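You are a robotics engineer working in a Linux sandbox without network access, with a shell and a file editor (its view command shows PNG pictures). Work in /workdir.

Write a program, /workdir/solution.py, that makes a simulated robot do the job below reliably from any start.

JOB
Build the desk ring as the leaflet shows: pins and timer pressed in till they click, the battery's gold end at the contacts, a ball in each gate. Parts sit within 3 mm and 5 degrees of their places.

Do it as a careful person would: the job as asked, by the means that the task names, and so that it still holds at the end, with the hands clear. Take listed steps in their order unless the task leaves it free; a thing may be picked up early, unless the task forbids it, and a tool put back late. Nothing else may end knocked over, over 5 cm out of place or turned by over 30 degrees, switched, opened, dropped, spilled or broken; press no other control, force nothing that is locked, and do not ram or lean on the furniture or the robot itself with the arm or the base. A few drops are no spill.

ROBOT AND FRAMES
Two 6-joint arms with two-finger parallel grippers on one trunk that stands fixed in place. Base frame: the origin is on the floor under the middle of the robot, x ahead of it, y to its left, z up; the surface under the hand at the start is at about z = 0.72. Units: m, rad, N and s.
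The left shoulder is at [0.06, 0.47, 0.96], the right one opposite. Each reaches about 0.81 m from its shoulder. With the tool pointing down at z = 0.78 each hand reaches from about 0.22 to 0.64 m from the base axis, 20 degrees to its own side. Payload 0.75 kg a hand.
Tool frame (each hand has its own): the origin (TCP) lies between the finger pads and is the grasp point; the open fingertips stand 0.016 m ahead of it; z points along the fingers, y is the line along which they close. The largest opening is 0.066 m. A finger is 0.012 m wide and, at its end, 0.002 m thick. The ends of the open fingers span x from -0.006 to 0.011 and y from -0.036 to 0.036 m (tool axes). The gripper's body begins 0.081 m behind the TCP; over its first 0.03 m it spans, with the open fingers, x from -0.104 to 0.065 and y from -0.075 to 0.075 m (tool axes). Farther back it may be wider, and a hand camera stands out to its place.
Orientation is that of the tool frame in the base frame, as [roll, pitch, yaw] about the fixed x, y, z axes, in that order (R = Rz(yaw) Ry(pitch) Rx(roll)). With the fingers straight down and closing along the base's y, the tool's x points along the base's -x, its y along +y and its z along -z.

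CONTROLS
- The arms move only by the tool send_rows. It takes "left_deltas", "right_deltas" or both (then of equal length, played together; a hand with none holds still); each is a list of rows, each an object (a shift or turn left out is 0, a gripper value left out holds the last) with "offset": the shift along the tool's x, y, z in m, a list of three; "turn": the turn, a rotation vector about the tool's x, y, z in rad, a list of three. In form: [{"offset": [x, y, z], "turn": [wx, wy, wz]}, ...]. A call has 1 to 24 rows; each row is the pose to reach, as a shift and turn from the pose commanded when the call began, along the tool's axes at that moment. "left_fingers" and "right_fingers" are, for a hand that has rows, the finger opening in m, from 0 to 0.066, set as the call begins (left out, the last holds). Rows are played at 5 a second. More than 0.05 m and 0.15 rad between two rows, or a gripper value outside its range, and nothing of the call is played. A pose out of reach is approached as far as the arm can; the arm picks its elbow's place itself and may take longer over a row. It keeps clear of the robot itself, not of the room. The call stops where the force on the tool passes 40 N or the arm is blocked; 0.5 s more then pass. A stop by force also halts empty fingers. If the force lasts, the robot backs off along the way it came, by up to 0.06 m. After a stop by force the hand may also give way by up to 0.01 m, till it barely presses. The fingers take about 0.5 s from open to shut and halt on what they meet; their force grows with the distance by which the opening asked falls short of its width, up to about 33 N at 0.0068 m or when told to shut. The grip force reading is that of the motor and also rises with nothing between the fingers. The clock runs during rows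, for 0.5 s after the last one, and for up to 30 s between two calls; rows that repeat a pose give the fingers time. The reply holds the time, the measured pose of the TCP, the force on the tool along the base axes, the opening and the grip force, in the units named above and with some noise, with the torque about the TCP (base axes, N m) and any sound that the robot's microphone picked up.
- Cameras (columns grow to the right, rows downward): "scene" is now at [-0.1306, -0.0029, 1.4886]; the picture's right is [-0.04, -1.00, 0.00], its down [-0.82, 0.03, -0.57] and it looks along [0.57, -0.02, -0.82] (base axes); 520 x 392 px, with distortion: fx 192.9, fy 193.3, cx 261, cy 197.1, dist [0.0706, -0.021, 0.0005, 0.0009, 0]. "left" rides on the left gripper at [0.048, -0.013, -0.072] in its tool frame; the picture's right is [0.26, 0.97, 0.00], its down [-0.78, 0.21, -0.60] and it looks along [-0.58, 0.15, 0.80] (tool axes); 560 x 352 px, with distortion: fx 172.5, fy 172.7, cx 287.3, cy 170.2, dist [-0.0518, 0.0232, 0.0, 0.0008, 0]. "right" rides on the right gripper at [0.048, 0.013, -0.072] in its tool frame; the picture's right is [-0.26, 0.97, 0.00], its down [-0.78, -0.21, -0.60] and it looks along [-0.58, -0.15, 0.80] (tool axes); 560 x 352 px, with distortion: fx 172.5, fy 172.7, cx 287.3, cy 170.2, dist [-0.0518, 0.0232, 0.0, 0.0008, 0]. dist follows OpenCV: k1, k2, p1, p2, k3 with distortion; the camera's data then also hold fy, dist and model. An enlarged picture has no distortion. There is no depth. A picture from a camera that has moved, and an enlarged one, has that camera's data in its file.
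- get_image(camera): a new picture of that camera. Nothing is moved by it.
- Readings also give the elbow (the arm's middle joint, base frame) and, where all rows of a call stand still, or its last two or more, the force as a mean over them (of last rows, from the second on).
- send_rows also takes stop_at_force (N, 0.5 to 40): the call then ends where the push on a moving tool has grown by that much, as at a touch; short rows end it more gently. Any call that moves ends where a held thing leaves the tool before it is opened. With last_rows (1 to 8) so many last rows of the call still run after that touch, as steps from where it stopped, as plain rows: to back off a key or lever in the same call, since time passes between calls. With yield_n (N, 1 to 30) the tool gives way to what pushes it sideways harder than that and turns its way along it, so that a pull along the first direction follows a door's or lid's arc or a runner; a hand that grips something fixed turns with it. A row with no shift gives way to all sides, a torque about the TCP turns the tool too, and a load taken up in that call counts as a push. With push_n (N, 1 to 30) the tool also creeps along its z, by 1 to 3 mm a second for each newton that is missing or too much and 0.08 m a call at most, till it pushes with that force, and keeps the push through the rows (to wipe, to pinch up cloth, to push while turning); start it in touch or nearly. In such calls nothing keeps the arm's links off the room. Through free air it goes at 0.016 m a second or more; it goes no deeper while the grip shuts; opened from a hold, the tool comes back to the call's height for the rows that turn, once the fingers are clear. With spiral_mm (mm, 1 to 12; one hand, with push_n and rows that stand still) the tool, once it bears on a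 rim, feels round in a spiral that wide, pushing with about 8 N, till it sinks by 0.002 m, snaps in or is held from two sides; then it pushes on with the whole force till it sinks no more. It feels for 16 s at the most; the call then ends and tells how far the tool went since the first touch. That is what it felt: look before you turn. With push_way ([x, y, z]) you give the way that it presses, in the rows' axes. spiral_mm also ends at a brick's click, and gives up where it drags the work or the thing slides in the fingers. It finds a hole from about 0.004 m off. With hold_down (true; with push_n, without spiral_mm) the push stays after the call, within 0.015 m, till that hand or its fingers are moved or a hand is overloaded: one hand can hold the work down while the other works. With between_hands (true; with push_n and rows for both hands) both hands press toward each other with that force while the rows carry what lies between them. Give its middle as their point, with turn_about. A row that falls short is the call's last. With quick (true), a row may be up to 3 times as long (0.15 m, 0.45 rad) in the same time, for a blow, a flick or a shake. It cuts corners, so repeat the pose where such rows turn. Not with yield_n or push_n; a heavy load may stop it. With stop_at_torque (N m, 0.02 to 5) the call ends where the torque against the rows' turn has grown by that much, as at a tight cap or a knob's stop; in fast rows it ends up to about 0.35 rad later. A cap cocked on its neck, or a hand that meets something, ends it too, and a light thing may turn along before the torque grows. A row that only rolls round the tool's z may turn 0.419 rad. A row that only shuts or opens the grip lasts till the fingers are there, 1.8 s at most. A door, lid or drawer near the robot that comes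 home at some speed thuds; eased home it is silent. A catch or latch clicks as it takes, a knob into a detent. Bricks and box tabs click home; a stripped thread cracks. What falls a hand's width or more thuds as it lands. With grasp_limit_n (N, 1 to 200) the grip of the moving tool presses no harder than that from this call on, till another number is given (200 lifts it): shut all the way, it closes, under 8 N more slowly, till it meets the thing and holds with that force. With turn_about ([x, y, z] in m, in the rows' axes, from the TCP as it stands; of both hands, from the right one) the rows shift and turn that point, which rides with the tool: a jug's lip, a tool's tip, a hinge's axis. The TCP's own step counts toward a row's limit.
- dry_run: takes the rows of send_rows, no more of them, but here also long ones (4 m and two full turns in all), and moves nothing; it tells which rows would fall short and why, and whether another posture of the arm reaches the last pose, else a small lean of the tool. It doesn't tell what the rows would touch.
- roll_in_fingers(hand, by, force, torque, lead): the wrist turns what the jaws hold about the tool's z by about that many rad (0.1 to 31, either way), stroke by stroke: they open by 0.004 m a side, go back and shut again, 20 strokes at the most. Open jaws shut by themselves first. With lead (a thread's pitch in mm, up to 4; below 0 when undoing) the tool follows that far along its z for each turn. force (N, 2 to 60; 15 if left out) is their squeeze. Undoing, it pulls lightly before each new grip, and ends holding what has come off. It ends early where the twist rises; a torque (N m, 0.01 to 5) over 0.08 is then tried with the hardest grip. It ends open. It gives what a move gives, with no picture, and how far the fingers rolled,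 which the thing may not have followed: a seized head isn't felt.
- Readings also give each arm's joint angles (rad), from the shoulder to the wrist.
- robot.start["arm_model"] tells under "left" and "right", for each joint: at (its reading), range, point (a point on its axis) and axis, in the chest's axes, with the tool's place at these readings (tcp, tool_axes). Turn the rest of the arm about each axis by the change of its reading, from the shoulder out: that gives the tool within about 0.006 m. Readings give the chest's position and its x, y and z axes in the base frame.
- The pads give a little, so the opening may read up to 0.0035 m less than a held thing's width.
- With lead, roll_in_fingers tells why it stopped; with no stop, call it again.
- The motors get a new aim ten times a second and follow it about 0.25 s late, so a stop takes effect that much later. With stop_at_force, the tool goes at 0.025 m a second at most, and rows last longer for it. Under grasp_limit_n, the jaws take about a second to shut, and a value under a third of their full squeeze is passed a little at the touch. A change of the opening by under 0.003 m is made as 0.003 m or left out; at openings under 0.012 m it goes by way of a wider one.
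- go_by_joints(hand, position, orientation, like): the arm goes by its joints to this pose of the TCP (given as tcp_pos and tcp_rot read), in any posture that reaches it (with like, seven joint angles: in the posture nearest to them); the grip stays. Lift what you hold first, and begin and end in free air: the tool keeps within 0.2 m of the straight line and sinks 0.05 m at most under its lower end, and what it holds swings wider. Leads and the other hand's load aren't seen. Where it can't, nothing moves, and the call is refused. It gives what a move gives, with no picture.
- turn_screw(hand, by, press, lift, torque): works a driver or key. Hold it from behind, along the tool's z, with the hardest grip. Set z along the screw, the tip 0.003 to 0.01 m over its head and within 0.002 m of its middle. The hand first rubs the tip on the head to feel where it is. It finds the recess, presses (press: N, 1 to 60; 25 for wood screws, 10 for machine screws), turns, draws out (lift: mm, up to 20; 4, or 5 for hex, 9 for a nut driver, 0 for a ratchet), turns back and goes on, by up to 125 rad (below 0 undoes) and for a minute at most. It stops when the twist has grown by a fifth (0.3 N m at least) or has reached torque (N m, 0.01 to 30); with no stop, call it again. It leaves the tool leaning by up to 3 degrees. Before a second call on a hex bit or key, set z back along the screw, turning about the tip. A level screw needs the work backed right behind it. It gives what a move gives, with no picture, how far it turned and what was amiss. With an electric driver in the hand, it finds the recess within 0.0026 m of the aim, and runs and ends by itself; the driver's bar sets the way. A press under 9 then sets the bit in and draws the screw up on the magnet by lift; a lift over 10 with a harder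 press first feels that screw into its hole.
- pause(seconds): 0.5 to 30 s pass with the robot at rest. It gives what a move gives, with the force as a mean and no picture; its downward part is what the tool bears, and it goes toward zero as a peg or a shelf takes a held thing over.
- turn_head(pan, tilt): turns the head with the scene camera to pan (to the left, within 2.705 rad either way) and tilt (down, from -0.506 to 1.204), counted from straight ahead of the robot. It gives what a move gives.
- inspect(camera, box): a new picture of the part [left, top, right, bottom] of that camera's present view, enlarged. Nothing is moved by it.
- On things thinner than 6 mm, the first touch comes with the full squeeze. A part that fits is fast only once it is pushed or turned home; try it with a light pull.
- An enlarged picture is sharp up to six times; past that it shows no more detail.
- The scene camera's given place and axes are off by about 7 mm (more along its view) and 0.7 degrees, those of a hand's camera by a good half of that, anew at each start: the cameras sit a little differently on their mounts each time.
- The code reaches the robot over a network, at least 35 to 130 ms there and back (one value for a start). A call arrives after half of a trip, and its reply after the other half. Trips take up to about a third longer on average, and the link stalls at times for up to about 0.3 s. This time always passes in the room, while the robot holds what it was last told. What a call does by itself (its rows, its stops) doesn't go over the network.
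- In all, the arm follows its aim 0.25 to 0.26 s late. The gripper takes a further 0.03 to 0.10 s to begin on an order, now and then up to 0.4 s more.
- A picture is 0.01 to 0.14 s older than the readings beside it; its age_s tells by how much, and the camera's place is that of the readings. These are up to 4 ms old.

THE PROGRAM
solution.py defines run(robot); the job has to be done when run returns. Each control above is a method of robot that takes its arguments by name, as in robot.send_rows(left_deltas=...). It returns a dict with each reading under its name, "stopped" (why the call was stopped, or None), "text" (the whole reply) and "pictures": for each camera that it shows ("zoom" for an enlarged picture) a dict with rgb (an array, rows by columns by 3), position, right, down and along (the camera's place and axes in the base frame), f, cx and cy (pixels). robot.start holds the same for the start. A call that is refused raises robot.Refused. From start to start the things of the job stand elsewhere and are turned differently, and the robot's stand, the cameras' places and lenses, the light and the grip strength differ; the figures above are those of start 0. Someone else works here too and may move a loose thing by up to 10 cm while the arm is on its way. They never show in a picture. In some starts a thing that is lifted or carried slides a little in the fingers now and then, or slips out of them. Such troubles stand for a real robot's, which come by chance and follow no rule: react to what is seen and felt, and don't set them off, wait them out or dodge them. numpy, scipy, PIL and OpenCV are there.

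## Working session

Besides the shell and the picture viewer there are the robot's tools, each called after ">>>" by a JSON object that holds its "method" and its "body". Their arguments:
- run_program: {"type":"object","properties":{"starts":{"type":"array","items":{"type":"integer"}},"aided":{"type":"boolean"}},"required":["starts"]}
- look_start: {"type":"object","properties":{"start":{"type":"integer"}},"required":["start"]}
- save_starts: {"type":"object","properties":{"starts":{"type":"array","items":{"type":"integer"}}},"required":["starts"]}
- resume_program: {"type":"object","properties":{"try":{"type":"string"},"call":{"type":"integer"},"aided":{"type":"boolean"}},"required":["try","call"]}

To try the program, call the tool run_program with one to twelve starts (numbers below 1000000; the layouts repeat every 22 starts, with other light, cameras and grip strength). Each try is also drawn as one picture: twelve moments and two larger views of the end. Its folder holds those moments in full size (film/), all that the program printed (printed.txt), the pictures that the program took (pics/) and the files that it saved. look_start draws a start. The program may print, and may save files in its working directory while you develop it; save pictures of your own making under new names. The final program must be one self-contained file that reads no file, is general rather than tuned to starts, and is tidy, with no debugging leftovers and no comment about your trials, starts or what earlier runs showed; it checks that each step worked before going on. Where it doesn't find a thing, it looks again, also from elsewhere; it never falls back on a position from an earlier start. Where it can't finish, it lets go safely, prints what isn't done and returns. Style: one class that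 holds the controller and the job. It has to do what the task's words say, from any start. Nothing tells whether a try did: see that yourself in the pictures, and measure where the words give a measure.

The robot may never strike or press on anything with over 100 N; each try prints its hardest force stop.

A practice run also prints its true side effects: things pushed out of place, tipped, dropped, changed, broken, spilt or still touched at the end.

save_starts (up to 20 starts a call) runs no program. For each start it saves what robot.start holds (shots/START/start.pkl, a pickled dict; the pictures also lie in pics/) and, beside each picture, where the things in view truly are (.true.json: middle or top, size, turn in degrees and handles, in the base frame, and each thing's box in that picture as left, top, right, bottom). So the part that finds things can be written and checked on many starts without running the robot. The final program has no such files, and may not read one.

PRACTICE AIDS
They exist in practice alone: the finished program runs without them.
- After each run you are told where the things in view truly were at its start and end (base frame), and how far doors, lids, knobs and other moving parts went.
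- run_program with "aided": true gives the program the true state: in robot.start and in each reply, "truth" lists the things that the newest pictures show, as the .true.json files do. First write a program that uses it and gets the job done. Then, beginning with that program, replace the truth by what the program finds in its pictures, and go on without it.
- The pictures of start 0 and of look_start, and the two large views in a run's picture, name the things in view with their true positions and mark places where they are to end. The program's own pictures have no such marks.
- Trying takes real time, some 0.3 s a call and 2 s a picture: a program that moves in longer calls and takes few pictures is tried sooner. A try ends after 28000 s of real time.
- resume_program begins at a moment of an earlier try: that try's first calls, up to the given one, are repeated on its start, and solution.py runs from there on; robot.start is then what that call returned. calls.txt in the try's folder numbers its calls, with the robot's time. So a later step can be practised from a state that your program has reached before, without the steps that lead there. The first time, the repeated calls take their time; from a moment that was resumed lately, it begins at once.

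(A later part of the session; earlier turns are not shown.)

```bash
cd /workdir; cat src/d_view.py src/e_find.py
```

```text
# ---------------------------------------------------------------- pictures

def told_pose(picture):
    axes = np.array([picture['right'], picture['down'], picture['along']]).T
    return frame(Rotation.from_matrix(axes).as_matrix(), picture['position'])


def make_view(picture, pose, hiding=()):
    """A picture with its camera's pose, and the things (shape, pose) that may hide others in it."""
    rgb = picture['rgb']
    return Record(rgb=rgb, tone=cv2.GaussianBlur(rgb.astype(np.float32), (0, 0), 0.6), pose=pose,
                  size=np.array(rgb.shape[1::-1]), hiding=list(hiding), maps=None, colours=None,
                  focal=np.array([picture['f'], picture.get('fy', picture['f'])]),
                  centre=np.array([picture['cx'], picture['cy']]) - 0.5,
                  lens=np.array(picture.get('dist', np.zeros(5)), float))


def pixels_of(view, points):
    local = apply(inverse(view.pose), points)
    flat = local[..., :2] / np.maximum(local[..., 2:], 1e-3)
    if view.lens.any():
        k1, k2, p1, p2, _ = view.lens
        x, y = flat[..., 0], flat[..., 1]
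        r2 = np.minimum(x * x + y * y, 4.0)
        scale = 1 + k1 * r2 + k2 * r2 ** 2
        flat = np.stack([x * scale + 2 * p1 * x * y + p2 * (r2 + 2 * x * x),
                         y * scale + p1 * (r2 + 2 * y * y) + 2 * p2 * x * y], -1)
    return flat * view.focal + view.centre


def rays_of(view, pixels):
    flat = (np.asarray(pixels, float).reshape(-1, 1, 2) - view.centre) / view.focal
    flat = cv2.undistortPoints(flat, np.eye(3), view.lens)[:, 0]
    return np.c_[flat, np.ones(len(flat))] @ view.pose[:3, :3].T


def on_plane(view, pixels, height):
    rays = rays_of(view, pixels)
    return view.pose[:3, 3] + rays * (height - view.pose[2, 3]) / np.minimum(rays[:, 2:], -1e-3)


def in_picture(view, points, margin=3):
    pixels = pixels_of(view, points)
    ahead = (points - view.pose[:3, 3]) @ view.pose[:3, 2] > 0.01
    return ahead & ((pixels > margin) & (pixels < view.size - 1 - margin)).all(-1)


def unhidden(view, points):
    """Which of these points none of the other things hides."""
    free = np.ones(len(points), bool)
    rays = points - view.pose[:3, 3]
    for shape, pose in view.hiding:
        middle = apply(pose, shape.middle) - view.pose[:3, 3]
        near = np.flatnonzero(free & (np.linalg.norm(np.cross(unit(rays), middle), axis=1) < shape.radius))
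        if len(near):
            free[near] = cast(apply(pose, shape.triangles) - view.pose[:3, 3], rays[near])[0] > 0.997
    return free


def thinned(items, most):
    return items[np.linspace(0, len(items) - 1, min(len(items), most)).astype(int)]


def outline(view, shape, pose, most=450):
    """The edge points of a shape that can be seen: their numbers, and which lie on its contour."""
    eye = apply(inverse(pose), view.pose[:3, 3])
    rays = shape.points - eye
    facing = [np.einsum('ij,ij->i', unit(rays), n) for n in shape.normals]
    contour = (facing[0] < 0) != (facing[1] < 0)
    chosen = np.flatnonzero(contour | shape.sharp & (np.maximum(*facing) < -0.04))
    chosen = thinned(chosen[in_picture(view, apply(pose, shape.points[chosen]))], 2 * most)
    share = cast(shape.triangles - eye, rays[chosen])[0]
    chosen = chosen[(1 - share) * np.linalg.norm(rays[chosen], axis=1) < 0.5 * MM]
    chosen = thinned(chosen[unhidden(view, apply(pose, shape.points[chosen]))], most)
    return chosen, contour[chosen]


def project_edges(view, shape, pose, chosen):
    """Where these edge points lie in the picture, and the way across each edge."""
    at = pixels_of(view, apply(pose, shape.points[chosen]))
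    along = unit(pixels_of(view, apply(pose, shape.points[chosen] + 1e-4 * shape.tangents[chosen])) - at)
    return at, np.c_[-along[:, 1], along[:, 0]]


def match_edges(view, at, across, width):
    """The offset to the likeliest colour step beside each point, and how much it counts."""
    reach = int(2.5 * width + 2)
    offsets = np.arange(-reach - 2, reach + 2.1, 0.5)
    profile = 0
    for side in (-1.5, 0, 1.5):
        base = at + side * np.c_[across[:, 1], -across[:, 0]]
        grid = (base[:, None] + across[:, None] * offsets[:, None]).astype(np.float32)
        profile = profile + cv2.remap(view.tone, grid, None, cv2.INTER_LINEAR, borderMode=cv2.BORDER_REPLICATE) / 3
    step = np.linalg.norm(profile[:, 4:] - profile[:, :-4], axis=2)
    before, here, after = step[:, :-2], step[:, 1:-1], step[:, 2:]
    peak = (here > before) & (here >= after)
    offsets = offsets[3:-3] + peak * 0.25 * (before - after) / np.minimum(before - 2 * here + after, -1e-6)
    strength = np.maximum(peak * here * 10 / np.sqrt(profile[:, 3:-3].mean(2) + 12) - 5, 0)
    strength = strength / (strength + 25)
    best = np.arange(len(at)), (strength * np.exp(-0.5 * (offsets / (1.3 * width)) ** 2)).argmax(1)
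    return offsets[best], strength[best]


def fit(views, shape, pose, spread, widths=(6, 4, 2.5, 1.5, 1, 1), prior=None, axes=np.eye(3)):
    """Move a shape till its edges lie on those in the pictures.

    spread tells how far it may be off the prior pose, along and about the given axes. The result has the
    pose, the share of the visible edges that were met, and what the pictures tell of the pose."""
    centred = shift(shape.middle)
    prior = (pose if prior is None else prior) @ centred
    scale = np.kron(np.eye(2), axes) / np.asarray(spread, float)
    belief = scale @ scale.T
    result, seen = Record(pose=pose, quality=0.0, count=0, knowledge=belief), None
    for number, width in enumerate(widths):
        if number % 2 == 0:
            seen = [outline(view, shape, result.pose)[0] for view in views]
        found = []
        for view, chosen in zip(views, seen):
            if len(chosen) >= 6:
                at, across = project_edges(view, shape, result.pose, chosen)
                offset, weight = match_edges(view, at, across, width)
                found.append((view, shape.points[chosen], at + across * offset[:, None], across, weight))
        for _ in range(2 if found else 0):
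            pose = result.pose @ centred
            knowledge, pull, met = belief.copy(), belief @ difference(prior, pose), []
            for view, local, goal, across, weight in found:
                points = apply(result.pose, local)
                at = pixels_of(view, points + 1e-5 * np.eye(4, 3)[:, None])
                miss = np.einsum('ij,ij->i', goal - at[3], across)
                slope = np.einsum('kij,ij->ik', at[:3] - at[3], across) / 1e-5
                slope = np.c_[slope, np.cross(points - pose[:3, 3], slope)]
                trust = weight / (1 + (miss / (0.7 * width)) ** 2) ** 2 / (0.7 + 0.8 * width) ** 2
                knowledge += slope.T @ (slope * trust[:, None])
                pull += slope.T @ (trust * miss)
                met += list(np.minimum(weight * 2, 1) * np.exp(-0.5 * (miss / 0.9) ** 2))
            result = Record(pose=displaced(pose, np.linalg.solve(knowledge, pull)) @ inverse(centred),
                            quality=np.mean(met), count=len(met), knowledge=knowledge)
    return result


def edge_maps(view):
    """For eight directions, how plain an edge across that direction is near each pixel."""
    if view.maps is None:
        dx, dy = (cv2.Sobel(view.tone, cv2.CV_32F, *order) / 4 for order in ((1, 0), (0, 1)))
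        xx, xy, yy = ((a * b).sum(2) for a, b in ((dx, dx), (dx, dy), (dy, dy)))
        view.maps = np.zeros((8, *xx.shape), np.float32)
        for plain, angle in zip(view.maps, np.arange(8, dtype=np.float32) * np.pi / 8):
            step = np.sqrt(np.abs(xx * np.cos(angle) ** 2 + xy * np.sin(2 * angle) + yy * np.sin(angle) ** 2))
            plain += cv2.GaussianBlur(cv2.dilate(step / (step + 30), np.ones((3, 3))), (0, 0), 1.2)
        view.maps[:, [0, -1]] = view.maps[:, :, [0, -1]] = 0.2
    return view.maps


def surface(view, shape, pose):
    """Points spread over what a view shows of a shape, and the colour at each."""
    triangles = apply(pose, shape.triangles) - view.pose[:3, 3]
    at = pixels_of(view, apply(pose, shape.corners))
    rays = rays_of(view, at.min(0) + np.ptp(at, axis=0) * (np.indices((12, 12)).T + 0.5) / 12)
    share, hit = cast(triangles, rays)
    met = np.isfinite(share)
    points = view.pose[:3, 3] + rays[met] * share[met, None]
    seen = unhidden(view, points)
    return points[seen], shape.colours[hit[met][seen]]


def sample(view, maps, layers, points):
    at = np.clip(pixels_of(view, points) + 0.5, 0, view.size - 1).astype(int)
    return maps[layers, at[..., 1], at[..., 0]].mean(-1, dtype=np.float32) if len(layers) else 0.0


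def colour_match(view, shape, pose, steps=np.zeros((1, 3))):
    points, colours = surface(view, shape, pose)
    return sample(view, view.colours, [list(COLOURS).index(c) for c in colours], points + steps[:, None])


def search(view, shape, poses, steps):
    """These poses, each moved by the step that best meets the picture's edges and colours; the best first."""
    scores = np.zeros((len(poses), len(steps)))
    for score, pose in zip(scores, poses):
        chosen = outline(view, shape, pose, 160)[0]
        across = project_edges(view, shape, pose, chosen)[1]
        ways = np.round(np.arctan2(across[:, 1], across[:, 0]) / np.pi * 8).astype(int) % 8
        score += sample(view, edge_maps(view), ways, apply(pose, shape.points[chosen]) + steps[:, None])
        if view.colours is not None:
            score += 0.5 * colour_match(view, shape, pose, steps)
    return (shift(steps[scores.argmax(1)]) @ poses)[np.argsort(-scores.max(1))]


def lattice(*ranges, step):
    """All shifts on a grid within these distances along x, y and z."""
    return np.array(list(itertools.product(*(np.arange(-round(r / step), round(r / step) + 1) * step for r in ranges))))


def turned(pose, point, vector):
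    """The pose turned about one of its own points."""
    centre = apply(pose, point)
    return shift(centre) @ frame(turn(vector)) @ shift(-centre) @ pose


def refind(views, shape, guess, reach, twist, lean=0.025, axes=np.eye(3)):
    """Fit a shape that may have slid and turned in the plane of the first two axes; the first view is searched."""
    spread = reach, reach, 1.5 * MM, lean, lean, twist
    found = fit(views, shape, guess, spread, axes=axes)
    if found.quality < 0.85:
        step = max(2.5 * np.linalg.norm(apply(guess, shape.middle) - views[0].pose[:3, 3]) / views[0].focal[0], reach / 20)
        spins = lattice(0, 0, twist, step=max(step / shape.radius, twist / 8))
        starts = search(views[0], shape, [turned(guess, shape.middle, axes @ spin) for spin in spins],
                        lattice(reach, reach, 0, step=step) @ axes.T)[:2]
        found = max([found] + [fit(views, shape, start, spread, prior=guess, axes=axes) for start in starts],
                    key=lambda found: found.quality * min(found.count, 60))
    return found


def label_up(view, pose):
    """The battery's pose, turned over if the face that is seen tells so: only its top has white print."""
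    over = shift(0, 0, 17.6 * MM) @ about('x', np.pi)
    for face in (pose, pose @ over):
        points = apply(face, lattice(0.013, 0.009, 0, step=0.5 * MM) + (-0.006, 0, 0.0176))
        points = points[in_picture(view, points) & unhidden(view, points)]
        if len(points) > 1200 and unit(view.pose[:3, 3] - points[0]) @ face[:3, 2] > 0.5:
            red = view.tone[(*pixels_of(view, points).astype(int).T[::-1], 0)]
            return face if np.percentile(red, 94) > 1.35 * np.median(red) else face @ over
    return pose


def behind(views, things):
    """The same views, with these things hiding what lies behind them."""
    return [Record(**{**vars(view), 'hiding': view.hiding + [(thing.kind.shape, thing.pose) for thing in things]})
            for view in views]


# ---------------------------------------------------------------- finding things

COLOURS = {'table': (1, 1, 1), 'white': (1.1, 1.08, 1.08), 'steel': (0.95, 0.92, 0.9), 'slate': (0.54, 0.55, 0.58),
           'grey': (0.68, 0.72, 0.8), 'black': (0.25, 0.25, 0.25), 'wood': (1.18, 1, 0.84), 'green': (0.34, 0.66, 0.52),
           'orange': (0.84, 0.45, 0.24), 'copper': (0.83, 0.45, 0.24), 'yellow': (0.98, 0.81, 0.33),
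           'gold': (0.86, 0.7, 0.31), 'blue': (0.31, 0.47, 0.82), 'purple': (0.54, 0.34, 0.6)}
PLAINEST_FIRST = 'green', 'copper', 'orange', 'blue', 'purple', 'grey', 'black', 'steel'
SURVEY_SCALE = 0.9 * MM


def disc(radius):
    return cv2.getStructuringElement(cv2.MORPH_ELLIPSE, (2 * radius + 1,) * 2)


def blurred(image, size):
    """A quick blur over about this many metres of an overhead view."""
    shrink = max(1, int(size / SURVEY_SCALE / 3))
    small = cv2.resize(image.astype(np.float32), None, fx=1 / shrink, fy=1 / shrink, interpolation=cv2.INTER_AREA)
    return cv2.resize(cv2.GaussianBlur(small, (0, 0), size / SURVEY_SCALE / shrink), image.shape[1::-1])


def colour_maps(tone, shown):
    """How well each pixel goes with each colour, judged against the bare table near it."""
    def split(rgb):
        level = rgb.mean(-1, keepdims=True)
        return (rgb - level) / (level + 0.12), np.log(level[..., 0] + 0.05)

    level = tone.mean(2) + 1
    tint = tone / level[..., None]
    plain = shown & (np.ptp(tint, axis=2) < 0.3) & (level > 0.6 * np.percentile(level[shown], 70))
    plain &= np.linalg.norm(tint - np.median(tint[plain], 0), axis=2) < 0.1
    white = (blurred(tone * plain[..., None], 0.04) + 0.02 * np.median(tone[plain], 0)) / (blurred(plain, 0.04) + 0.02)[..., None]
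    hue, light = split(tone / white)
    maps = np.zeros((len(COLOURS), *shown.shape), np.float16)
    for likely, own_hue, own_light in zip(maps, *split(np.array(list(COLOURS.values()), np.float32))):
        spread = float(0.06 + 0.22 * np.linalg.norm(own_hue) + 0.04 * (own_light < -1))
        likely += np.exp(-0.5 * (((hue - own_hue) ** 2).sum(2) / spread ** 2 + (light - own_light) ** 2 / 0.2))
    maps *= shown / (maps.max(0) + 0.1)
    around = cv2.medianBlur(level.clip(1, 255).astype(np.uint8), 13)
    glint = (level / around / 0.12 - 9.4).clip(0, 1) * (light > 0.15) * shown
    maps[list(COLOURS).index('steel')] = cv2.GaussianBlur(cv2.dilate(glint, disc(7)), (0, 0), 2)
    return maps


def overhead(views, low, high):
    """Enlarged pictures from one place joined into one that looks straight down on this part of the table."""
    eye = views[0].pose[:3, 3]
    size = ((high - low)[::-1] / SURVEY_SCALE).astype(int)
    whole = Record(pose=frame(np.array([[0, -1, 0], [-1, 0, 0], [0, 0, -1.0]]), eye), size=size, lens=np.zeros(5),
                   focal=np.full(2, (eye[2] - TABLE) / SURVEY_SCALE), centre=(high - eye[:2])[::-1] / SURVEY_SCALE,
                   hiding=[], maps=None)
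    total, weights = np.zeros((*size[::-1], 3), np.float32), np.zeros(size[::-1], np.float32)
    for view in views:
        corners = np.float32(view.size * [(0.4, 0.4), (0.6, 0.4), (0.6, 0.6), (0.4, 0.6)])
        warp = cv2.getPerspectiveTransform(corners, np.float32(pixels_of(whole, on_plane(view, corners, TABLE))))
        at = np.indices(view.size).T
        inside = np.minimum(at, view.size - 1 - at).min(-1).clip(0, 8) * (rays_of(view, at)[:, 2] < -0.2).reshape(at.shape[:2])
        tile, weight = (cv2.warpPerspective(image, warp, tuple(size), flags=way)
                        for image, way in ((view.rgb, cv2.INTER_CUBIC), (np.float32(inside), cv2.INTER_LINEAR)))
        both = (weight > 1) & (weights > 1)
        gain = np.median(total[both].sum(1) / weights[both] / (tile[both].sum(1) + 0.1)) if both.sum() > 200 else 1
        total += (weight * float(gain))[..., None] * tile
        weights += weight
    whole.shown = weights > 0
    whole.tone = cv2.GaussianBlur(total / np.maximum(weights, 1e-6)[..., None], (0, 0), 0.6)
    whole.colours = colour_maps(whole.tone, whole.shown)
    return whole


def near_edge(view, board):
    """How far ahead the table begins, in front of the board."""
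    (left, top), (right, _) = pixels_of(view, board[:3, 3] + [(0, 0.35, 0), (0, -0.35, 0)]).astype(int)
    bare = view.colours[0, top:, left:right] > 0.3
    beyond = np.argmax(np.r_[bare.mean(1), 0] < 0.07)
    rows = beyond - np.argmax(bare[:beyond][::-1], 0)
    return on_plane(view, ((left + right) / 2, top + np.median(rows)), TABLE)[0, 0]


def on_table(view, edge):
    rows = np.arange(view.size[1])
    return view.shown & (on_plane(view, np.c_[0 * rows + view.size[0] / 2, rows], TABLE)[:, :1] > edge)


def cover(view, triangles, margin=2):
    """The pixels on which these triangles lie."""
    mask = np.zeros(view.size[::-1], np.uint8)
    for corners in np.round(pixels_of(view, triangles).clip(-9000, 9000)).astype(np.int32):
        cv2.fillConvexPoly(mask, corners, 1)
    return cv2.dilate(mask, disc(margin)) > 0


def likely_pixels(view, kind, free, count):
    """The pixels round which the picture has the most of a kind's colour and of edges."""
    size = 0.45 * kind.shape.radius
    colour = view.colours[list(COLOURS).index(kind.colour)]
    interest = blurred(colour * free, size) * blurred(edge_maps(view).mean(0) * free, size)
    for _ in range(count):
        pixel = cv2.minMaxLoc(interest)[3]
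        yield pixel
        cv2.circle(interest, pixel, int(1.1 * kind.shape.radius / SURVEY_SCALE), 0, -1)


def settled(view, kind, pose, heights):
    """A part moved along the line of sight till it rests on what is there."""
    sight = apply(pose, kind.centre) - view.pose[:3, 3]
    poses = shift(np.arange(-0.04, 0.04, 0.5 * MM)[:, None] * sight / -sight[2]) @ pose
    return poses[np.argmax(headroom(heights, poses, kind.footing) < 0.25 * MM)]


def guess_at(view, kind, pixel, rests, floor, reach, rise=0.0005, lean=0.003):
    """The likeliest of the ways in which a thing can lie at a pixel, fitted to the picture."""
    radius, poses = kind.shape.radius, []
    for rest in rests:
        middle = apply(rest, kind.centre)
        place = shift(on_plane(view, pixel, floor + middle[2])[0])
        upright_round = len(kind.turns) > 2 and abs(rest[2, 2]) > 0.99
        count = 1 if upright_round else int(np.clip(radius / MM, 24, 120))
        poses += list(place @ about('z', np.arange(count) * 2 * np.pi / count) @ shift(-middle) @ rest)
    starts = search(view, kind.shape, poses, lattice(reach, reach, 0, step=1.5 * MM + radius / 60))[:5]
    fits = [fit([view], kind.shape, start, [0.01, 0.01, rise, lean, lean, 0.2], (5, 4, 3, 2, 1.5, 1, 1)) for start in starts]
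    for found in fits:
        found.merit = merit(view, kind, found)
    return max(fits, key=lambda found: found.merit)


def merit(view, kind, found):
    return found.quality * min(found.count / 20, 1) + 0.5 * np.mean(colour_match(view, kind.shape, found.pose))


def still_there(view, kind, pose, least):
    found = fit([view], kind.shape, pose, (0.003, 0.003, 0.001, 0.01, 0.01, 0.03), (3, 2, 1.5, 1))
    moved_by = np.linalg.norm(apply(found.pose, kind.shape.middle) - apply(pose, kind.shape.middle))
    return moved_by < 0.008 and merit(view, kind, found) > least


def find_fixture(view, kind, free, **freedom):
    guesses = (guess_at(view, kind, pixel, kind.rests, TABLE, reach, **freedom)
               for pixel in likely_pixels(view, kind, free, 4) for reach in (0.04, 0.09))
    return next((found.pose for found in guesses if found.merit > 0.85), None)


def find_leaflet(view, kind, board):
    behind = shift(board[0, 3] + 0.22, board[1, 3], TABLE) @ about('z', np.arange(-10, 11) * DEG)
    start = search(view, kind.shape, behind, lattice(0.11, 0.15, 0, step=3 * MM))[0]
    return fit([view], kind.shape, start, [0.01, 0.01, 0.001, 0.003, 0.003, 0.1]).pose


def find_parts(view, kind, count, things, free, heights):
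    """The poses of up to so many more parts of a kind, among things that are known."""
    view, = behind([view], things)
    usual = 2 if kind.name == 'pin' else 1
    leaning = [frame(turn(way * 0.35)) @ kind.rests[0] for way in np.r_[np.eye(2, 3), -np.eye(2, 3)]]
    pixels, pool, chosen = list(likely_pixels(view, kind, free, count + 2)), [], []
    firm = cv2.erode(heights, disc(4))
    for rests, lean, doubt in ((kind.rests[:usual], 0.003, 0), (leaning, 0.2, 0.04), (kind.rests[usual:], 0.003, 0.06)):
        for pixel, floor in itertools.product(pixels if rests else (), (TABLE, BOARD_TOP, TRAY_TOP)):
            if abs(firm[cells(on_plane(view, pixel, floor + 0.008)[0])] - floor) < 6 * MM or lean > 0.1 and floor == TABLE:
                found = guess_at(view, kind, pixel, rests, floor, 0.6 * kind.shape.radius + 3 * MM, lean=lean)
                if lean > 0.1:
                    found.pose = settled(view, kind, found.pose, firm)
                found.merit -= doubt
                if headroom(firm, found.pose[None], kind.footing)[0] > -4 * MM:
                    pool.append(found)
        chosen = []
        for found in sorted(pool, key=lambda found: -found.merit):
            found.sight = unit(apply(found.pose, kind.centre) - view.pose[:3, 3])
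            apart = [np.linalg.norm(np.cross(found.sight, apply(c.pose, kind.centre) - view.pose[:3, 3])) for c in chosen]
            if len(chosen) < count and min(apart, default=1) > 0.6 * kind.shape.radius:
                chosen.append(found)
        if len(chosen) == count and chosen[-1].merit > 1.0:
            break
    return [found for found in chosen if found.merit > 0.85]
```

```bash
cd /workdir; cat tmp/dev.py tmp/sym.py tmp/symall.sh tmp/why.py tmp/sum.py tmp/lg.sh tmp/ed.py vt.py; ls; ls runs | tail -30
```

```text
# dev wrapper: logs calls, fits and poses
import glob,pickle,time,sys,os,traceback,resource,functools
os.environ['OMP_NUM_THREADS']='1'
_src=''.join(open(f).read() for f in sorted(glob.glob('/workdir/src/[a-y]_*.py')))
open('all.py','w').write(_src); exec(compile(_src,os.path.abspath('all.py'),'exec'))
cv2.setNumThreads(1)
np.set_printoptions(precision=1,suppress=True,linewidth=200)
LOG=open('log.txt','w'); JOB=[None]; NF=[0]
def log(*a): print(f'[{JOB[0].ncall} {time.process_time():.0f}s]',*a,file=LOG,flush=True)
def d6(a,b,mid=np.zeros(3)):
    e=difference(a@shift(mid),b@shift(mid)); return f'{e[:3]*1e3}{e[3:]/DEG}'
def snap(views,shape,pose,tag):
    v=views[0]; im=np.clip(255*(v.rgb/255.)**(1/1.3),0,255).astype(np.uint8); im=cv2.resize(im,None,fx=2,fy=2,interpolation=cv2.INTER_CUBIC)
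    ch=outline(v,shape,pose,500)[0]
    if len(ch):
        for p in (pixels_of(v,apply(pose,shape.points[ch]))+.5)*2-.5: cv2.circle(im,(int(p[0]*16),int(p[1]*16)),16,(0,255,255),-1,cv2.LINE_AA,4)
    os.makedirs('fits',exist_ok=True); cv2.imwrite(f'fits/{tag}.jpg',im[...,::-1],[1,80])
_refind=refind
def refind(views,shape,guess,*a,**k):
    f=_refind(views,shape,guess,*a,**k); j=JOB[0]; NF[0]+=1
    name=next((q.name for q in j.kinds+[j.tray.kind] if q.shape is shape),'board'); who=sys._getframe(1).f_code.co_name[8:]
    log(f'  fit#{NF[0]} {who} {name} q{f.quality:.2f} n{f.count}',d6(f.pose,guess,shape.middle))
    if who!='neighbours':
        snap(views,shape,f.pose,f'{NF[0]:03d}')
        if os.environ.get('KEEP') or f.quality<.7: pickle.dump(dict(views=[{x:y for x,y in vars(v).items() if x not in('tone','maps','hiding')} for v in views],hiding=[(s.triangles.astype(np.float32),s.middle,s.radius,p) for s,p in views[0].hiding],name=name,guess=guess,a=a,k=k,pose=f.pose,home=[(p.kind.name,p.seat) for p in j.parts if p.home]),open(f'fits/{NF[0]:03d}.pkl','wb'))
    return f
_next=next_leg
def next_leg(*a):
    l=_next(*a)
    if l:
        G=l.part.pose@l.turn@l.hold
        log(f'LEG {l.part.kind.name} {l.arm.name} cost {l.cost:.1f} from {l.part.pose[:3,3]*1e3} tilt {np.arccos(-G[2,2].clip(-1,1))/DEG:.0f} w {l.width*1e3:.1f} hold {l.hold[:3,3]*1e3} to {l.to[:3,3]*1e3}')
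    return l
class Dev(DeskRing):
    ncall=0
    def __init__(s,robot): JOB[0]=s; super().__init__(robot)
    def call(s,control,**k):
        r=super().call(control,**k); s.ncall+=1
        extra=[l.replace('the commanded pose is now the measured one','CM').replace('it sank and bears again, or is held from two sides','SANK').replace('tool went since the first touch','') for l in r['text'].split('\n') if not l.startswith(('time','left_','right_','chest','head pan','left joints','right joints','stops so far'))]
        if r.get('stopped') or extra and control not in('inspect','get_image'): log('  !!',control,bool(r.get('stopped')),' / '.join(extra)[:400])
        return r
    def line(s,arm,*g,**k):
        super().line(arm,*g,**k); log('  line',sys._getframe(1).f_code.co_name,d6(s.grip(arm),g[-1]),'F',np.array(s.reply[arm.name+'_contact_force']),f'w{s.opening(arm)*1e3:.1f}',k.get('push',''))
    def travel(s,arm,g,**k):
        super().travel(arm,g,**k); log('  travel',arm.name,g[:3,3]*1e3,d6(s.grip(arm),g))
    def calibrate_camera(s,arm): q=super().calibrate_camera(arm); log('cam',arm.name,q); return q
    def calibrate_arm(s,arm): super().calibrate_arm(arm); log('arm',arm.name,arm.error*1e3)
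    def survey(s):
        super().survey(); log('SURVEY edge',round(s.edge,3),'board',s.board.pose[:2,3]*1e3,round(heading(s.board.pose)/DEG),'missing',[k.name for k in s.kinds if s.missing(k)],[(p.kind.name[:4],*np.round(p.pose[:3,3]*1e3).astype(int).tolist()) for p in s.parts if not p.home and p.pose is not None])
    def note(s,t): log('TROUBLE',t); print(s.ncall,end=' '); super().note(t)
    def all(s): s.build(); s.finish()
    def advance(s,kind):
        s.dump(); super().advance(kind)
    def check_put(s,arm,part):
        old=s.mark_home; s.mark_home=lambda p:(s.report(p),old(p))
        try: super().check_put(arm,part)
        finally: del s.mark_home
        if not part.home: s.report(part)
    def report(s,p):
        S=min((s.board.pose@x@t for x in p.kind.seats for t in p.kind.turns[:24]),key=lambda X:np.linalg.norm(difference(X,p.pose)*[1,1,1,.01,.01,.01]))
        log('PUT',p.kind.name,'seat',p.seat,d6(p.pose,S,p.kind.shape.middle))
    def dump(s):
        os.makedirs('state',exist_ok=True)
        pickle.dump(dict(arms=[{k:v for k,v in vars(a).items() if k!='holding'} for a in s.arms],fix=[t.pose for t in(s.board,s.tray,s.leaflet)],parts=[{**vars(p),'kind':p.kind.name} for p in s.parts],head=s.head_error,edge=s.edge,ys=np.flatnonzero(s.table[700]>=np.float32(TABLE))[[0,-1]]*MM+MAP_CORNER[1],last=[p is s.last for p in s.parts],pics={k:{**v,'rgb':v['rgb']*0} for k,v in s.robot.start['pictures'].items()} if not os.path.exists('state/pics.pkl') else None),open(f'state/{s.ncall}.pkl','wb'))
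        if not os.path.exists('state/pics.pkl'): os.system(f'cp state/{s.ncall}.pkl state/pics.pkl')
    def load(s,run,n):
        D=pickle.load(open(f'/workdir/runs/{run}/state/{n}.pkl','rb')); K={k.name:k for k in s.kinds}
        for a,d in zip(s.arms,D['arms']): vars(a).update(d)
        for t,X in zip((s.board,s.tray,s.leaflet),D['fix']): t.pose=X
        s.parts=[Record(**{**p,'kind':K[p['kind']]}) for p in D['parts']]; s.head_error,s.edge=D['head'],D['edge']; s.table=table_map(s.edge,*D['ys'])
        s.last=next((p for p,l in zip(s.parts,D['last']) if l),None); s.update_assembly(); s.ncall=n
        s.robot.start['pictures']=pickle.load(open(f'/workdir/runs/{run}/state/pics.pkl','rb'))['pics']
def guarded(f):
    try: f()
    except Exception: log(traceback.format_exc()); print(traceback.format_exc()[-600:])
    j=JOB[0]; print('calls',j.ncall,'cpu',round(time.process_time()),'MB',resource.getrusage(0).ru_maxrss//1024,'undone',[k.name for k in j.undone()])
import os; os.environ['OMP_NUM_THREADS']='1'
from vt import *
import time,traceback
cv2.setNumThreads(1)
class Sym(DeskRing):
    def __init__(s,n,seed=0):
        super().__init__(Record(start={})); D=pickle.load(open(f'/workdir/tmp/det{n}.pkl','rb')); s.K={k.name:k for k in s.kinds}; s.n=n
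        s.rng=np.random.default_rng(n+100*seed); s.out=[]; s.edge=D['edge']; s.G={a.name:np.eye(4) for a in s.arms}; s.w=.066
        for name,X in D['things']:
            if name in s.K: s.parts.append(Record(kind=s.K[name],pose=X,seat=None,home=False,examined=False))
            else: getattr(s,name).pose=levelled(X,BOARD_TOP) if name=='board' else X
        ys=[t.pose[1,3] for t in s.things()]; s.table=table_map(s.edge,min(ys)-.03,max(ys)+.03)
        for a in s.arms: a.calibrated=True; a.error=s.rng.normal(0,1,9)*[.015,.002,.002,.025,.02,.035,.006,.006,.001]; a.parked=True
    def grip(s,a): return s.G[a.name]
    def opening(s,a): return s.w
    def travel(s,a,g,fingers=None):
        for b in s.arms: b.parked=b is not a
        s.G[a.name]=g
        if leeway(joints_for(a,g))<-.05: s.out.append('REACH!')
    def line(s,a,*g,**k):
        s.G[a.name]=g[-1]
        if leeway(joints_for(a,g[-1]))<-.05: s.out.append('reach!')
    def park(s,a): a.parked=True
    def survey(s): pass
    def scan(s,a): pass
    def look(s,*a): return None
    def set_fingers(s,*a): pass
    def send(s,*a,**k): pass
    def jit(s,X,mid,t,r): return turned(shift(*s.rng.normal(0,t,2),0)@X,mid,(0,0,s.rng.normal(0,r)))
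    def measure_part(s,a,p,reach=0):
        if s.fixture_under(p.pose) is not s.board and s.seat_at(p.kind,p.pose,.01) is None:
            X=s.jit(p.pose,p.kind.shape.middle,1.5*MM,.06 if p.kind.name=='pin' else .02); H=s.ground(p)[1]
            if headroom(H,X[None],p.kind.footing)[0]>=min(headroom(H,p.pose[None],p.kind.footing)[0],0)-MM: p.pose=X
    def measure_neighbours(s,*a): pass
    def measure_fixture(s,f,v): s.set_fixture(f,s.jit(f.pose,np.zeros(3),.7*MM,.001)); return f.pose
    def measure_hold(s,a,around): a.hold=a.hold@shift(*s.rng.normal(0,.8*MM,3)*[1,0,1]); a.sure=True
    def close_on(s,a,w,o): s.w=w-MM
    def press(s,p): s.hand_over(p,0); s.out.append('P'); s.mark_home(p)
    def take(s,leg):
        ok=super().take(leg); s.out.append(f"{leg.part.kind.name[:3]}{leg.arm.name[0].upper()}{leg.cost:.0f}"+('' if ok else 'x')); return ok
    def examine(s,p): s.out.append('E'); super().examine(p)
    def slide_board(s,x): s.out.append('B'); super().slide_board(x)
    def note(s,t):
        s.out.append(f'<{str(t)[:34]}>'); s.troubles+=3
        for a in s.arms:
            if not a.parked: a.mishaps.append(s.grip(a))
        s.dump()
    def survey(s):
        for a in s.arms: a.parked=True
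    def dump(s): pickle.dump(dict(fix=[t.pose for t in(s.board,s.tray,s.leaflet)],parts=[{**vars(p),'kind':p.kind.name} for p in s.parts],err=[a.error for a in s.arms]),open(f'/workdir/tmp/sym{s.n}.pkl','wb'))
    def restore(s):
        D=pickle.load(open(f'/workdir/tmp/sym{s.n}.pkl','rb'))
        for t,X in zip((s.board,s.tray,s.leaflet),D['fix']): t.pose=X
        s.parts=[Record(**{**p,'kind':s.K[p['kind']]}) for p in D['parts']]
        for a,e in zip(s.arms,D['err']): a.error=e
        return s
def topdown(s,extra=()):
    H=s.ground()[0][200:850,150:1350][::-1,::-1]; im=cv2.applyColorMap(np.clip((H-.71)*4500,0,255).astype(np.uint8),cv2.COLORMAP_TURBO)[...,::-1]; return np.ascontiguousarray(im)
if __name__=='__main__':
    for n in sys.argv[2:]:
        t=time.time(); s=Sym(int(n),int(sys.argv[1]))
        try: s.build()
        except Exception: s.out.append(traceback.format_exc()[-300:])
        o=[x for k,x in enumerate(s.out) if not(x[0]=='<' and x in s.out[:k])]
        print(n,'OK ' if not s.undone() else 'FAIL',f'{time.time()-t:.0f}s',' '.join(o)[:420],flush=True)
cd /workdir; seed=$1; shift; L=${@:-$(seq 22 41)}
echo $L | tr ' ' '\n' | xargs -P2 -n1 python tmp/sym.py $seed | sort > tmp/sym.txt; cat tmp/sym.txt
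from tmp.sym import *
ims=[]
for n in map(int,sys.argv[1:]):
    s=Sym(n).restore(); kind=s.undone()[0]; im=topdown(s); print(n,kind.name,'board',s.board.pose[:2,3],round(heading(s.board.pose)/DEG))
    for p in s.loose(kind):
        g=s.ground(p); T=grip_table(s.arms,kind,[p.pose],g); G=(p.pose@kind.turns[:,None]@kind.grips.poses).reshape(-1,4,4); G=G[(G[:,2,2]<-.5)&(abs(G[:,2,1])<.6)]
        c=apply(p.pose,kind.shape.middle)
        for a,t in zip(s.arms,T.costs[0]):
            d=c-a.shoulder; J=joints_for(a,G); L=np.minimum(leeway(J),leeway(joints_for(a,shift(0,0,.06)@G))); k=L.argmax()
            print('  ',a.name,c,'r %.3f'%np.hypot(*d[:2]),'yaw-bearing %.0f'%(wrap(heading(p.pose)-np.arctan2(d[1],d[0]))/DEG),'cost %.1f'%t.min(),'n reach',(L>0).sum(),'best leeway %.2f'%L[k],J[k].round(2))
        x,y=(850-1-cells(c)[0]),(1350-1-cells(c)[1]); cv2.circle(im,(int(y),int(x)),50,(255,255,255),1)
    print('   goals',[(X[:2,3].round(2).tolist(),t.min(1).round(1).tolist()) for X,t in zip(s.goals(kind),grip_table(s.arms,kind,s.goals(kind),s.ground()).costs)])
    ims.append(cv2.resize(im,None,fx=.55,fy=.55,interpolation=cv2.INTER_AREA))
sheet(ims,2,labels=sys.argv[1:])
import sys,glob,re
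for d in sorted(glob.glob(f'/workdir/runs/{sys.argv[1]}*')):
    L=open(d+'/log.txt').read().split('\n')
    print('==',d.split('/')[-1],'legs',sum('LEG' in l for l in L),'spirals',sum('!!' in l and 'right tool' not in l and (': [' in l) for l in L),'approaches',sum('line approach' in l for l in L),L[-2][:60])
    for l in L:
        m=re.search(r'fit#\d+ (\w+) .* q([\d.]+)',l)
        if 'TROUBLE' in l or 'Error' in l or 'PUT' in l and 'None' in l or m and m.group(1)!='neighbours' and float(m.group(2))<.5 or '!!' in l and 'SANK' not in l and 'heard: snap'!=l.split('False ')[-1].strip(): print('  ',l[:150])
lg () 
{ 
    awk -v a=$2 -v b=$3 '{n=substr($1,2)+0} n>=a&&n<=b' runs/$1/log.txt | grep -v "neighbours" | cut -c1-${4:-135}
}
def rep(f,*pairs):
    f=f if '/' in f else [g for g in __import__('glob').glob('/workdir/src/*.py') if g.split('/')[-1].startswith(f)][0]
    s=open(f).read()
    for a,b in zip(pairs[::2],pairs[1::2]):
        assert s.count(a)==1,(s.count(a),a)
        s=s.replace(a,b)
    open(f,'w').write(s)
def setdef(f,name,text):
    "replace a function or method (up to the next def/section at the same or lower indent)"
    import re
    f=[g for g in __import__('glob').glob('/workdir/src/*.py') if g.split('/')[-1].startswith(f)][0]
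    s=open(f).read(); m=re.search(r'^( *)def '+name+r'\(',s,re.M); ind=len(m.group(1))
    lines=s[m.start():].split('\n'); n=1
    while n<len(lines) and (not lines[n].strip() or len(lines[n])-len(lines[n].lstrip())>ind): n+=1
    while not lines[n-1].strip(): n-=1
    rest='\n'.join(lines[n:])
    s=s[:m.start()]+(text.strip('\n')+'\n'+rest if text.strip() else rest.lstrip('\n'))
    open(f,'w').write(s)
"dev tools: load sources, pictures; overlay; fit model parameters"
import glob, json, os, sys, pickle
from PIL import Image
_src=''.join(open(_f).read() for _f in sorted(glob.glob('/workdir/src/[a-y]_*.py')))
open('/workdir/tmp/all.py','w').write(_src); exec(compile(_src,'/workdir/tmp/all.py','exec'))
np.set_printoptions(precision=4,suppress=True,linewidth=170)
def loadpic(f):
    p=json.load(open(f[:-4]+'.json')); p['rgb']=np.array(Image.open(f).convert('RGB')); return p
def overlay(view,items,scale=2,crop=None,gain=1.0):
    im=np.clip(255*(view.rgb/255.)**(1/gain),0,255).astype(np.uint8)
    im=cv2.resize(im,None,fx=scale,fy=scale,interpolation=cv2.INTER_CUBIC)
    pts=[]
    for k,(shape,pose) in enumerate(items):
        ch,con=outline(view,shape,pose,1500)
        if len(ch)==0: continue
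        px=(pixels_of(view,apply(pose,shape.points[ch]))+.5)*scale-.5; pts.append(px)
        for p in px: cv2.circle(im,(int(p[0]*16),int(p[1]*16)),12,[(0,255,255),(255,0,255),(255,255,0),(0,0,255)][k%4],-1,cv2.LINE_AA,4)
    if crop and pts:
        c=(pts[0].min(0)+pts[0].max(0))/2; H,W=im.shape[:2]
        x=int(np.clip(c[0]-crop[0]/2,0,max(0,W-crop[0]))); y=int(np.clip(c[1]-crop[1]/2,0,max(0,H-crop[1])))
        im=im[y:y+crop[1],x:x+crop[0]]
    return im
def sheet(ims,cols,out='/workdir/tmp/m.png',labels=None):
    h=max(i.shape[0] for i in ims); w=max(i.shape[1] for i in ims)
    M=np.zeros((h*((len(ims)+cols-1)//cols),w*cols,3),np.uint8)
    for k,i in enumerate(ims):
        i=np.ascontiguousarray(i)
        if labels: cv2.putText(i,str(labels[k]),(3,14),0,0.45,(255,0,0),1,cv2.LINE_AA)
        M[k//cols*h:k//cols*h+i.shape[0],k%cols*w:k%cols*w+i.shape[1]]=i
    Image.fromarray(M).save(out)
def fitparams(build,P,free,views,poses,widths=(4,3,2,1.5,1,1),spacing=1.0,sig=3.0,psd=None):
    P=dict(P); P0=dict(P); poses=list(poses); pri=list(poses); n=len(free)
    for width in widths:
        S=make_shape(build(P),spacing)
        dC=[]
        for k in free:
            Q=dict(P); Q[k]+=0.01; dC.append((np.vstack([s[0] for s in build(Q)])*MM-S.corners)/0.01)
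        N=n+6*len(views); H=np.eye(N)*1e-3; g=np.zeros(N); rs=[]
        H[:n,:n]=np.eye(n)/sig**2; g[:n]=[(P0[k]-P[k])/sig**2 for k in free]
        for j,(v,X) in enumerate(zip(views,poses)):
            if psd is not None:
                i=slice(n+6*j,n+6*j+6); W=np.diag(1/np.array(psd)**2); H[i,i]+=W; g[i]+=W@difference(pri[j],X)
            ch=outline(v,S,X,1500)[0]; pts=apply(X,S.points[ch])
            at,ac=project_edges(v,S,X,ch); off,w=match_edges(v,at,ac,width)
            sl=np.stack([np.einsum('ij,ij->i',pixels_of(v,pts+1e-5*a)-at,ac) for a in np.eye(3)],1)/1e-5
            J=np.zeros((len(ch),N)); J[:,n+6*j:n+6*j+6]=np.c_[sl,np.cross(pts-X[:3,3],sl)]
            e=S.edges[ch]; a=e[:,0].astype(int); b=e[:,1].astype(int); t=e[:,2:3]
            for k in range(n): J[:,k]=np.einsum('ij,ij->i',(dC[k][a]*(1-t)+dC[k][b]*t)@X[:3,:3].T,sl)
            tr=w/(1+(off/(.7*width))**2)**2/(0.5*width)**2
            H+=J.T@(J*tr[:,None]); g+=J.T@(tr*off); rs.append(round(float((np.minimum(w*2,1)*np.exp(-.5*(off/.9)**2)).mean()),2))
        d=np.linalg.solve(H,g)
        for k in range(n): P[free[k]]+=d[k]
        poses=[displaced(X,d[n+6*j:n+6*j+6]) for j,X in enumerate(poses)]
    sd=np.sqrt(np.diag(np.linalg.inv(H)))
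    print(rs,' '.join(f"{k}={P[k]:.2f}({sd[i]:.2f})" for i,k in enumerate(free)))
    return P,poses
def toolpose(r,h): return frame(Rotation.from_euler('xyz',r[h+'_tcp_rot']).as_matrix(),r[h+'_tcp_pos'])
def plot(series,title='',size=(400,260),line=False):
    im=np.full((size[1],size[0],3),255,np.uint8)
    X=np.concatenate([np.asarray(s[0],float) for s in series]); Y=np.concatenate([np.asarray(s[1],float) for s in series])
    lo=np.array([X.min(),Y.min()]); sp=np.maximum(np.array([X.max(),Y.max()])-lo,1e-9)
    px=lambda x,y:(int(40+(x-lo[0])/sp[0]*(size[0]-50)),int(size[1]-20-(y-lo[1])/sp[1]*(size[1]-35)))
    for k in(0,1):
        st=10**np.floor(np.log10(sp[k]/3)); st*=[1,2,5][int(sp[k]/st>8)+int(sp[k]/st>16)]
        for t in np.arange(np.ceil(lo[k]/st),(lo[k]+sp[k])/st)*st:
            a,b=(px(t,lo[1]),px(t,lo[1]+sp[1])) if k==0 else (px(lo[0],t),px(lo[0]+sp[0],t))
            cv2.line(im,a,b,(220,220,220)); cv2.putText(im,f'{t:g}',(a[0]-8,a[1]+14) if k==0 else (0,a[1]+3),0,.33,(0,0,0),1,cv2.LINE_AA)
    for (x,y),c in zip(series,itertools.cycle([(0,0,255),(255,0,0),(0,150,0),(200,0,200),(0,170,170),(200,130,0)])):
        P=[px(a,b) for a,b in zip(x,y)]
        for p in P: cv2.circle(im,p,2,c,-1)
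        if line: cv2.polylines(im,[np.array(P)],False,c,1)
    cv2.putText(im,title,(45,11),0,.4,(0,0,0),1,cv2.LINE_AA)
    return im
def loadviews(f):
    V=pickle.load(open(f,'rb'))['views']
    for d in V:
        v=Record(**d['view'],hiding=[(make_shape(finger_pair(d['w'][h]/MM,1),100),d['grip'][h]) for h in d['grip']])
        v.tone=cv2.GaussianBlur(v.rgb.astype(np.float32),(0,0),.6); v.maps=None; d['v']=v
    return V
def gam(im,g=1.5): return np.clip(255*(im/255.)**(1/g),0,255).astype(np.uint8)
def loadfit(f):
    d=pickle.load(open(f,'rb')); vs=[]
    for v in d['views']:
        v=Record(**v,maps=None,hiding=[(Record(triangles=t.astype(float),middle=m,radius=r),p) for t,m,r,p in d['hiding']]); v.tone=cv2.GaussianBlur(v.rgb.astype(np.float32),(0,0),.6); vs.append(v)
    d['views']=vs; return d
def showfits(run,ks,cols=2,s=.7):
    d=glob.glob(f'/workdir/runs/{run}*')[0]
    sheet([cv2.resize(np.array(Image.open(f'{d}/fits/{k:03d}.jpg')),None,fx=s,fy=s,interpolation=cv2.INTER_AREA) for k in ks],cols,labels=ks)
def loadjob(run,n=None):
    "offline controller with the state dumped at call n (the last one before n)"
    d=glob.glob(f'/workdir/runs/{run}*')[0]; ns=sorted(int(f.split('/')[-1][:-4]) for f in glob.glob(d+'/state/[0-9]*.pkl')); n=max(k for k in ns if n is None or k<=n)
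    D=pickle.load(open(f'{d}/state/{n}.pkl','rb')); s=DeskRing(Record(start={})); K={k.name:k for k in s.kinds}
    for a,x in zip(s.arms,D['arms']): vars(a).update(x)
    for t,X in zip((s.board,s.tray,s.leaflet),D['fix']): t.pose=X
    s.parts=[Record(**{**p,'kind':K[p['kind']]}) for p in D['parts']]; s.head_error,s.edge=D['head'],D['edge']; s.table=table_map(s.edge,*D['ys'])
    s.last=next((p for p,l in zip(s.parts,D['last']) if l),None); s.update_assembly(); s.K=K; s.dir=d; s.n=n; return s
def surveys(d):
    out=[]; cur=None
    for f in sorted(glob.glob(d+'/pics/*.png'),key=lambda f:int(f.split('/')[-1].split('_')[0])):
        if f.endswith('scene.png'): cur=[f]; out.append(cur)
        elif f.endswith('zoom.png') and cur is not None and json.load(open(f[:-4]+'.json'))['position'][2]>1.3: cur.append(f)
        else: cur=None
    return [c for c in out if len(c)>3]
def surveyview(s,k):
    c=surveys(s.dir)[k]; pose=s.head_error@told_pose(loadpic(c[0]))
    v=overhead([make_view(loadpic(f),pose) for f in c[1:]],np.array([0.2,-0.68]),np.array([0.95,0.68])); v.rgb=v.tone.clip(0,255).astype(np.uint8); return v
__pycache__
all.py
dev.py
log.txt
mont.py
pics
runs
shots
solution.py
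src
src_bak1
start0
tmp
vt.py
013_start30
013_start31
013_start32
014_start33
014_start34
014_start35
014_start36
014_start37
014_start38
014_start39
014_start40
014_start41
015_start5
016_start5
017_start0
017_start15
017_start5
018_start15
018_start27
018_start37
018_start49
018_start5
018_start59
019_start5
020_start5
021_start22
021_start23
021_start24
021_start25
021_start26
```

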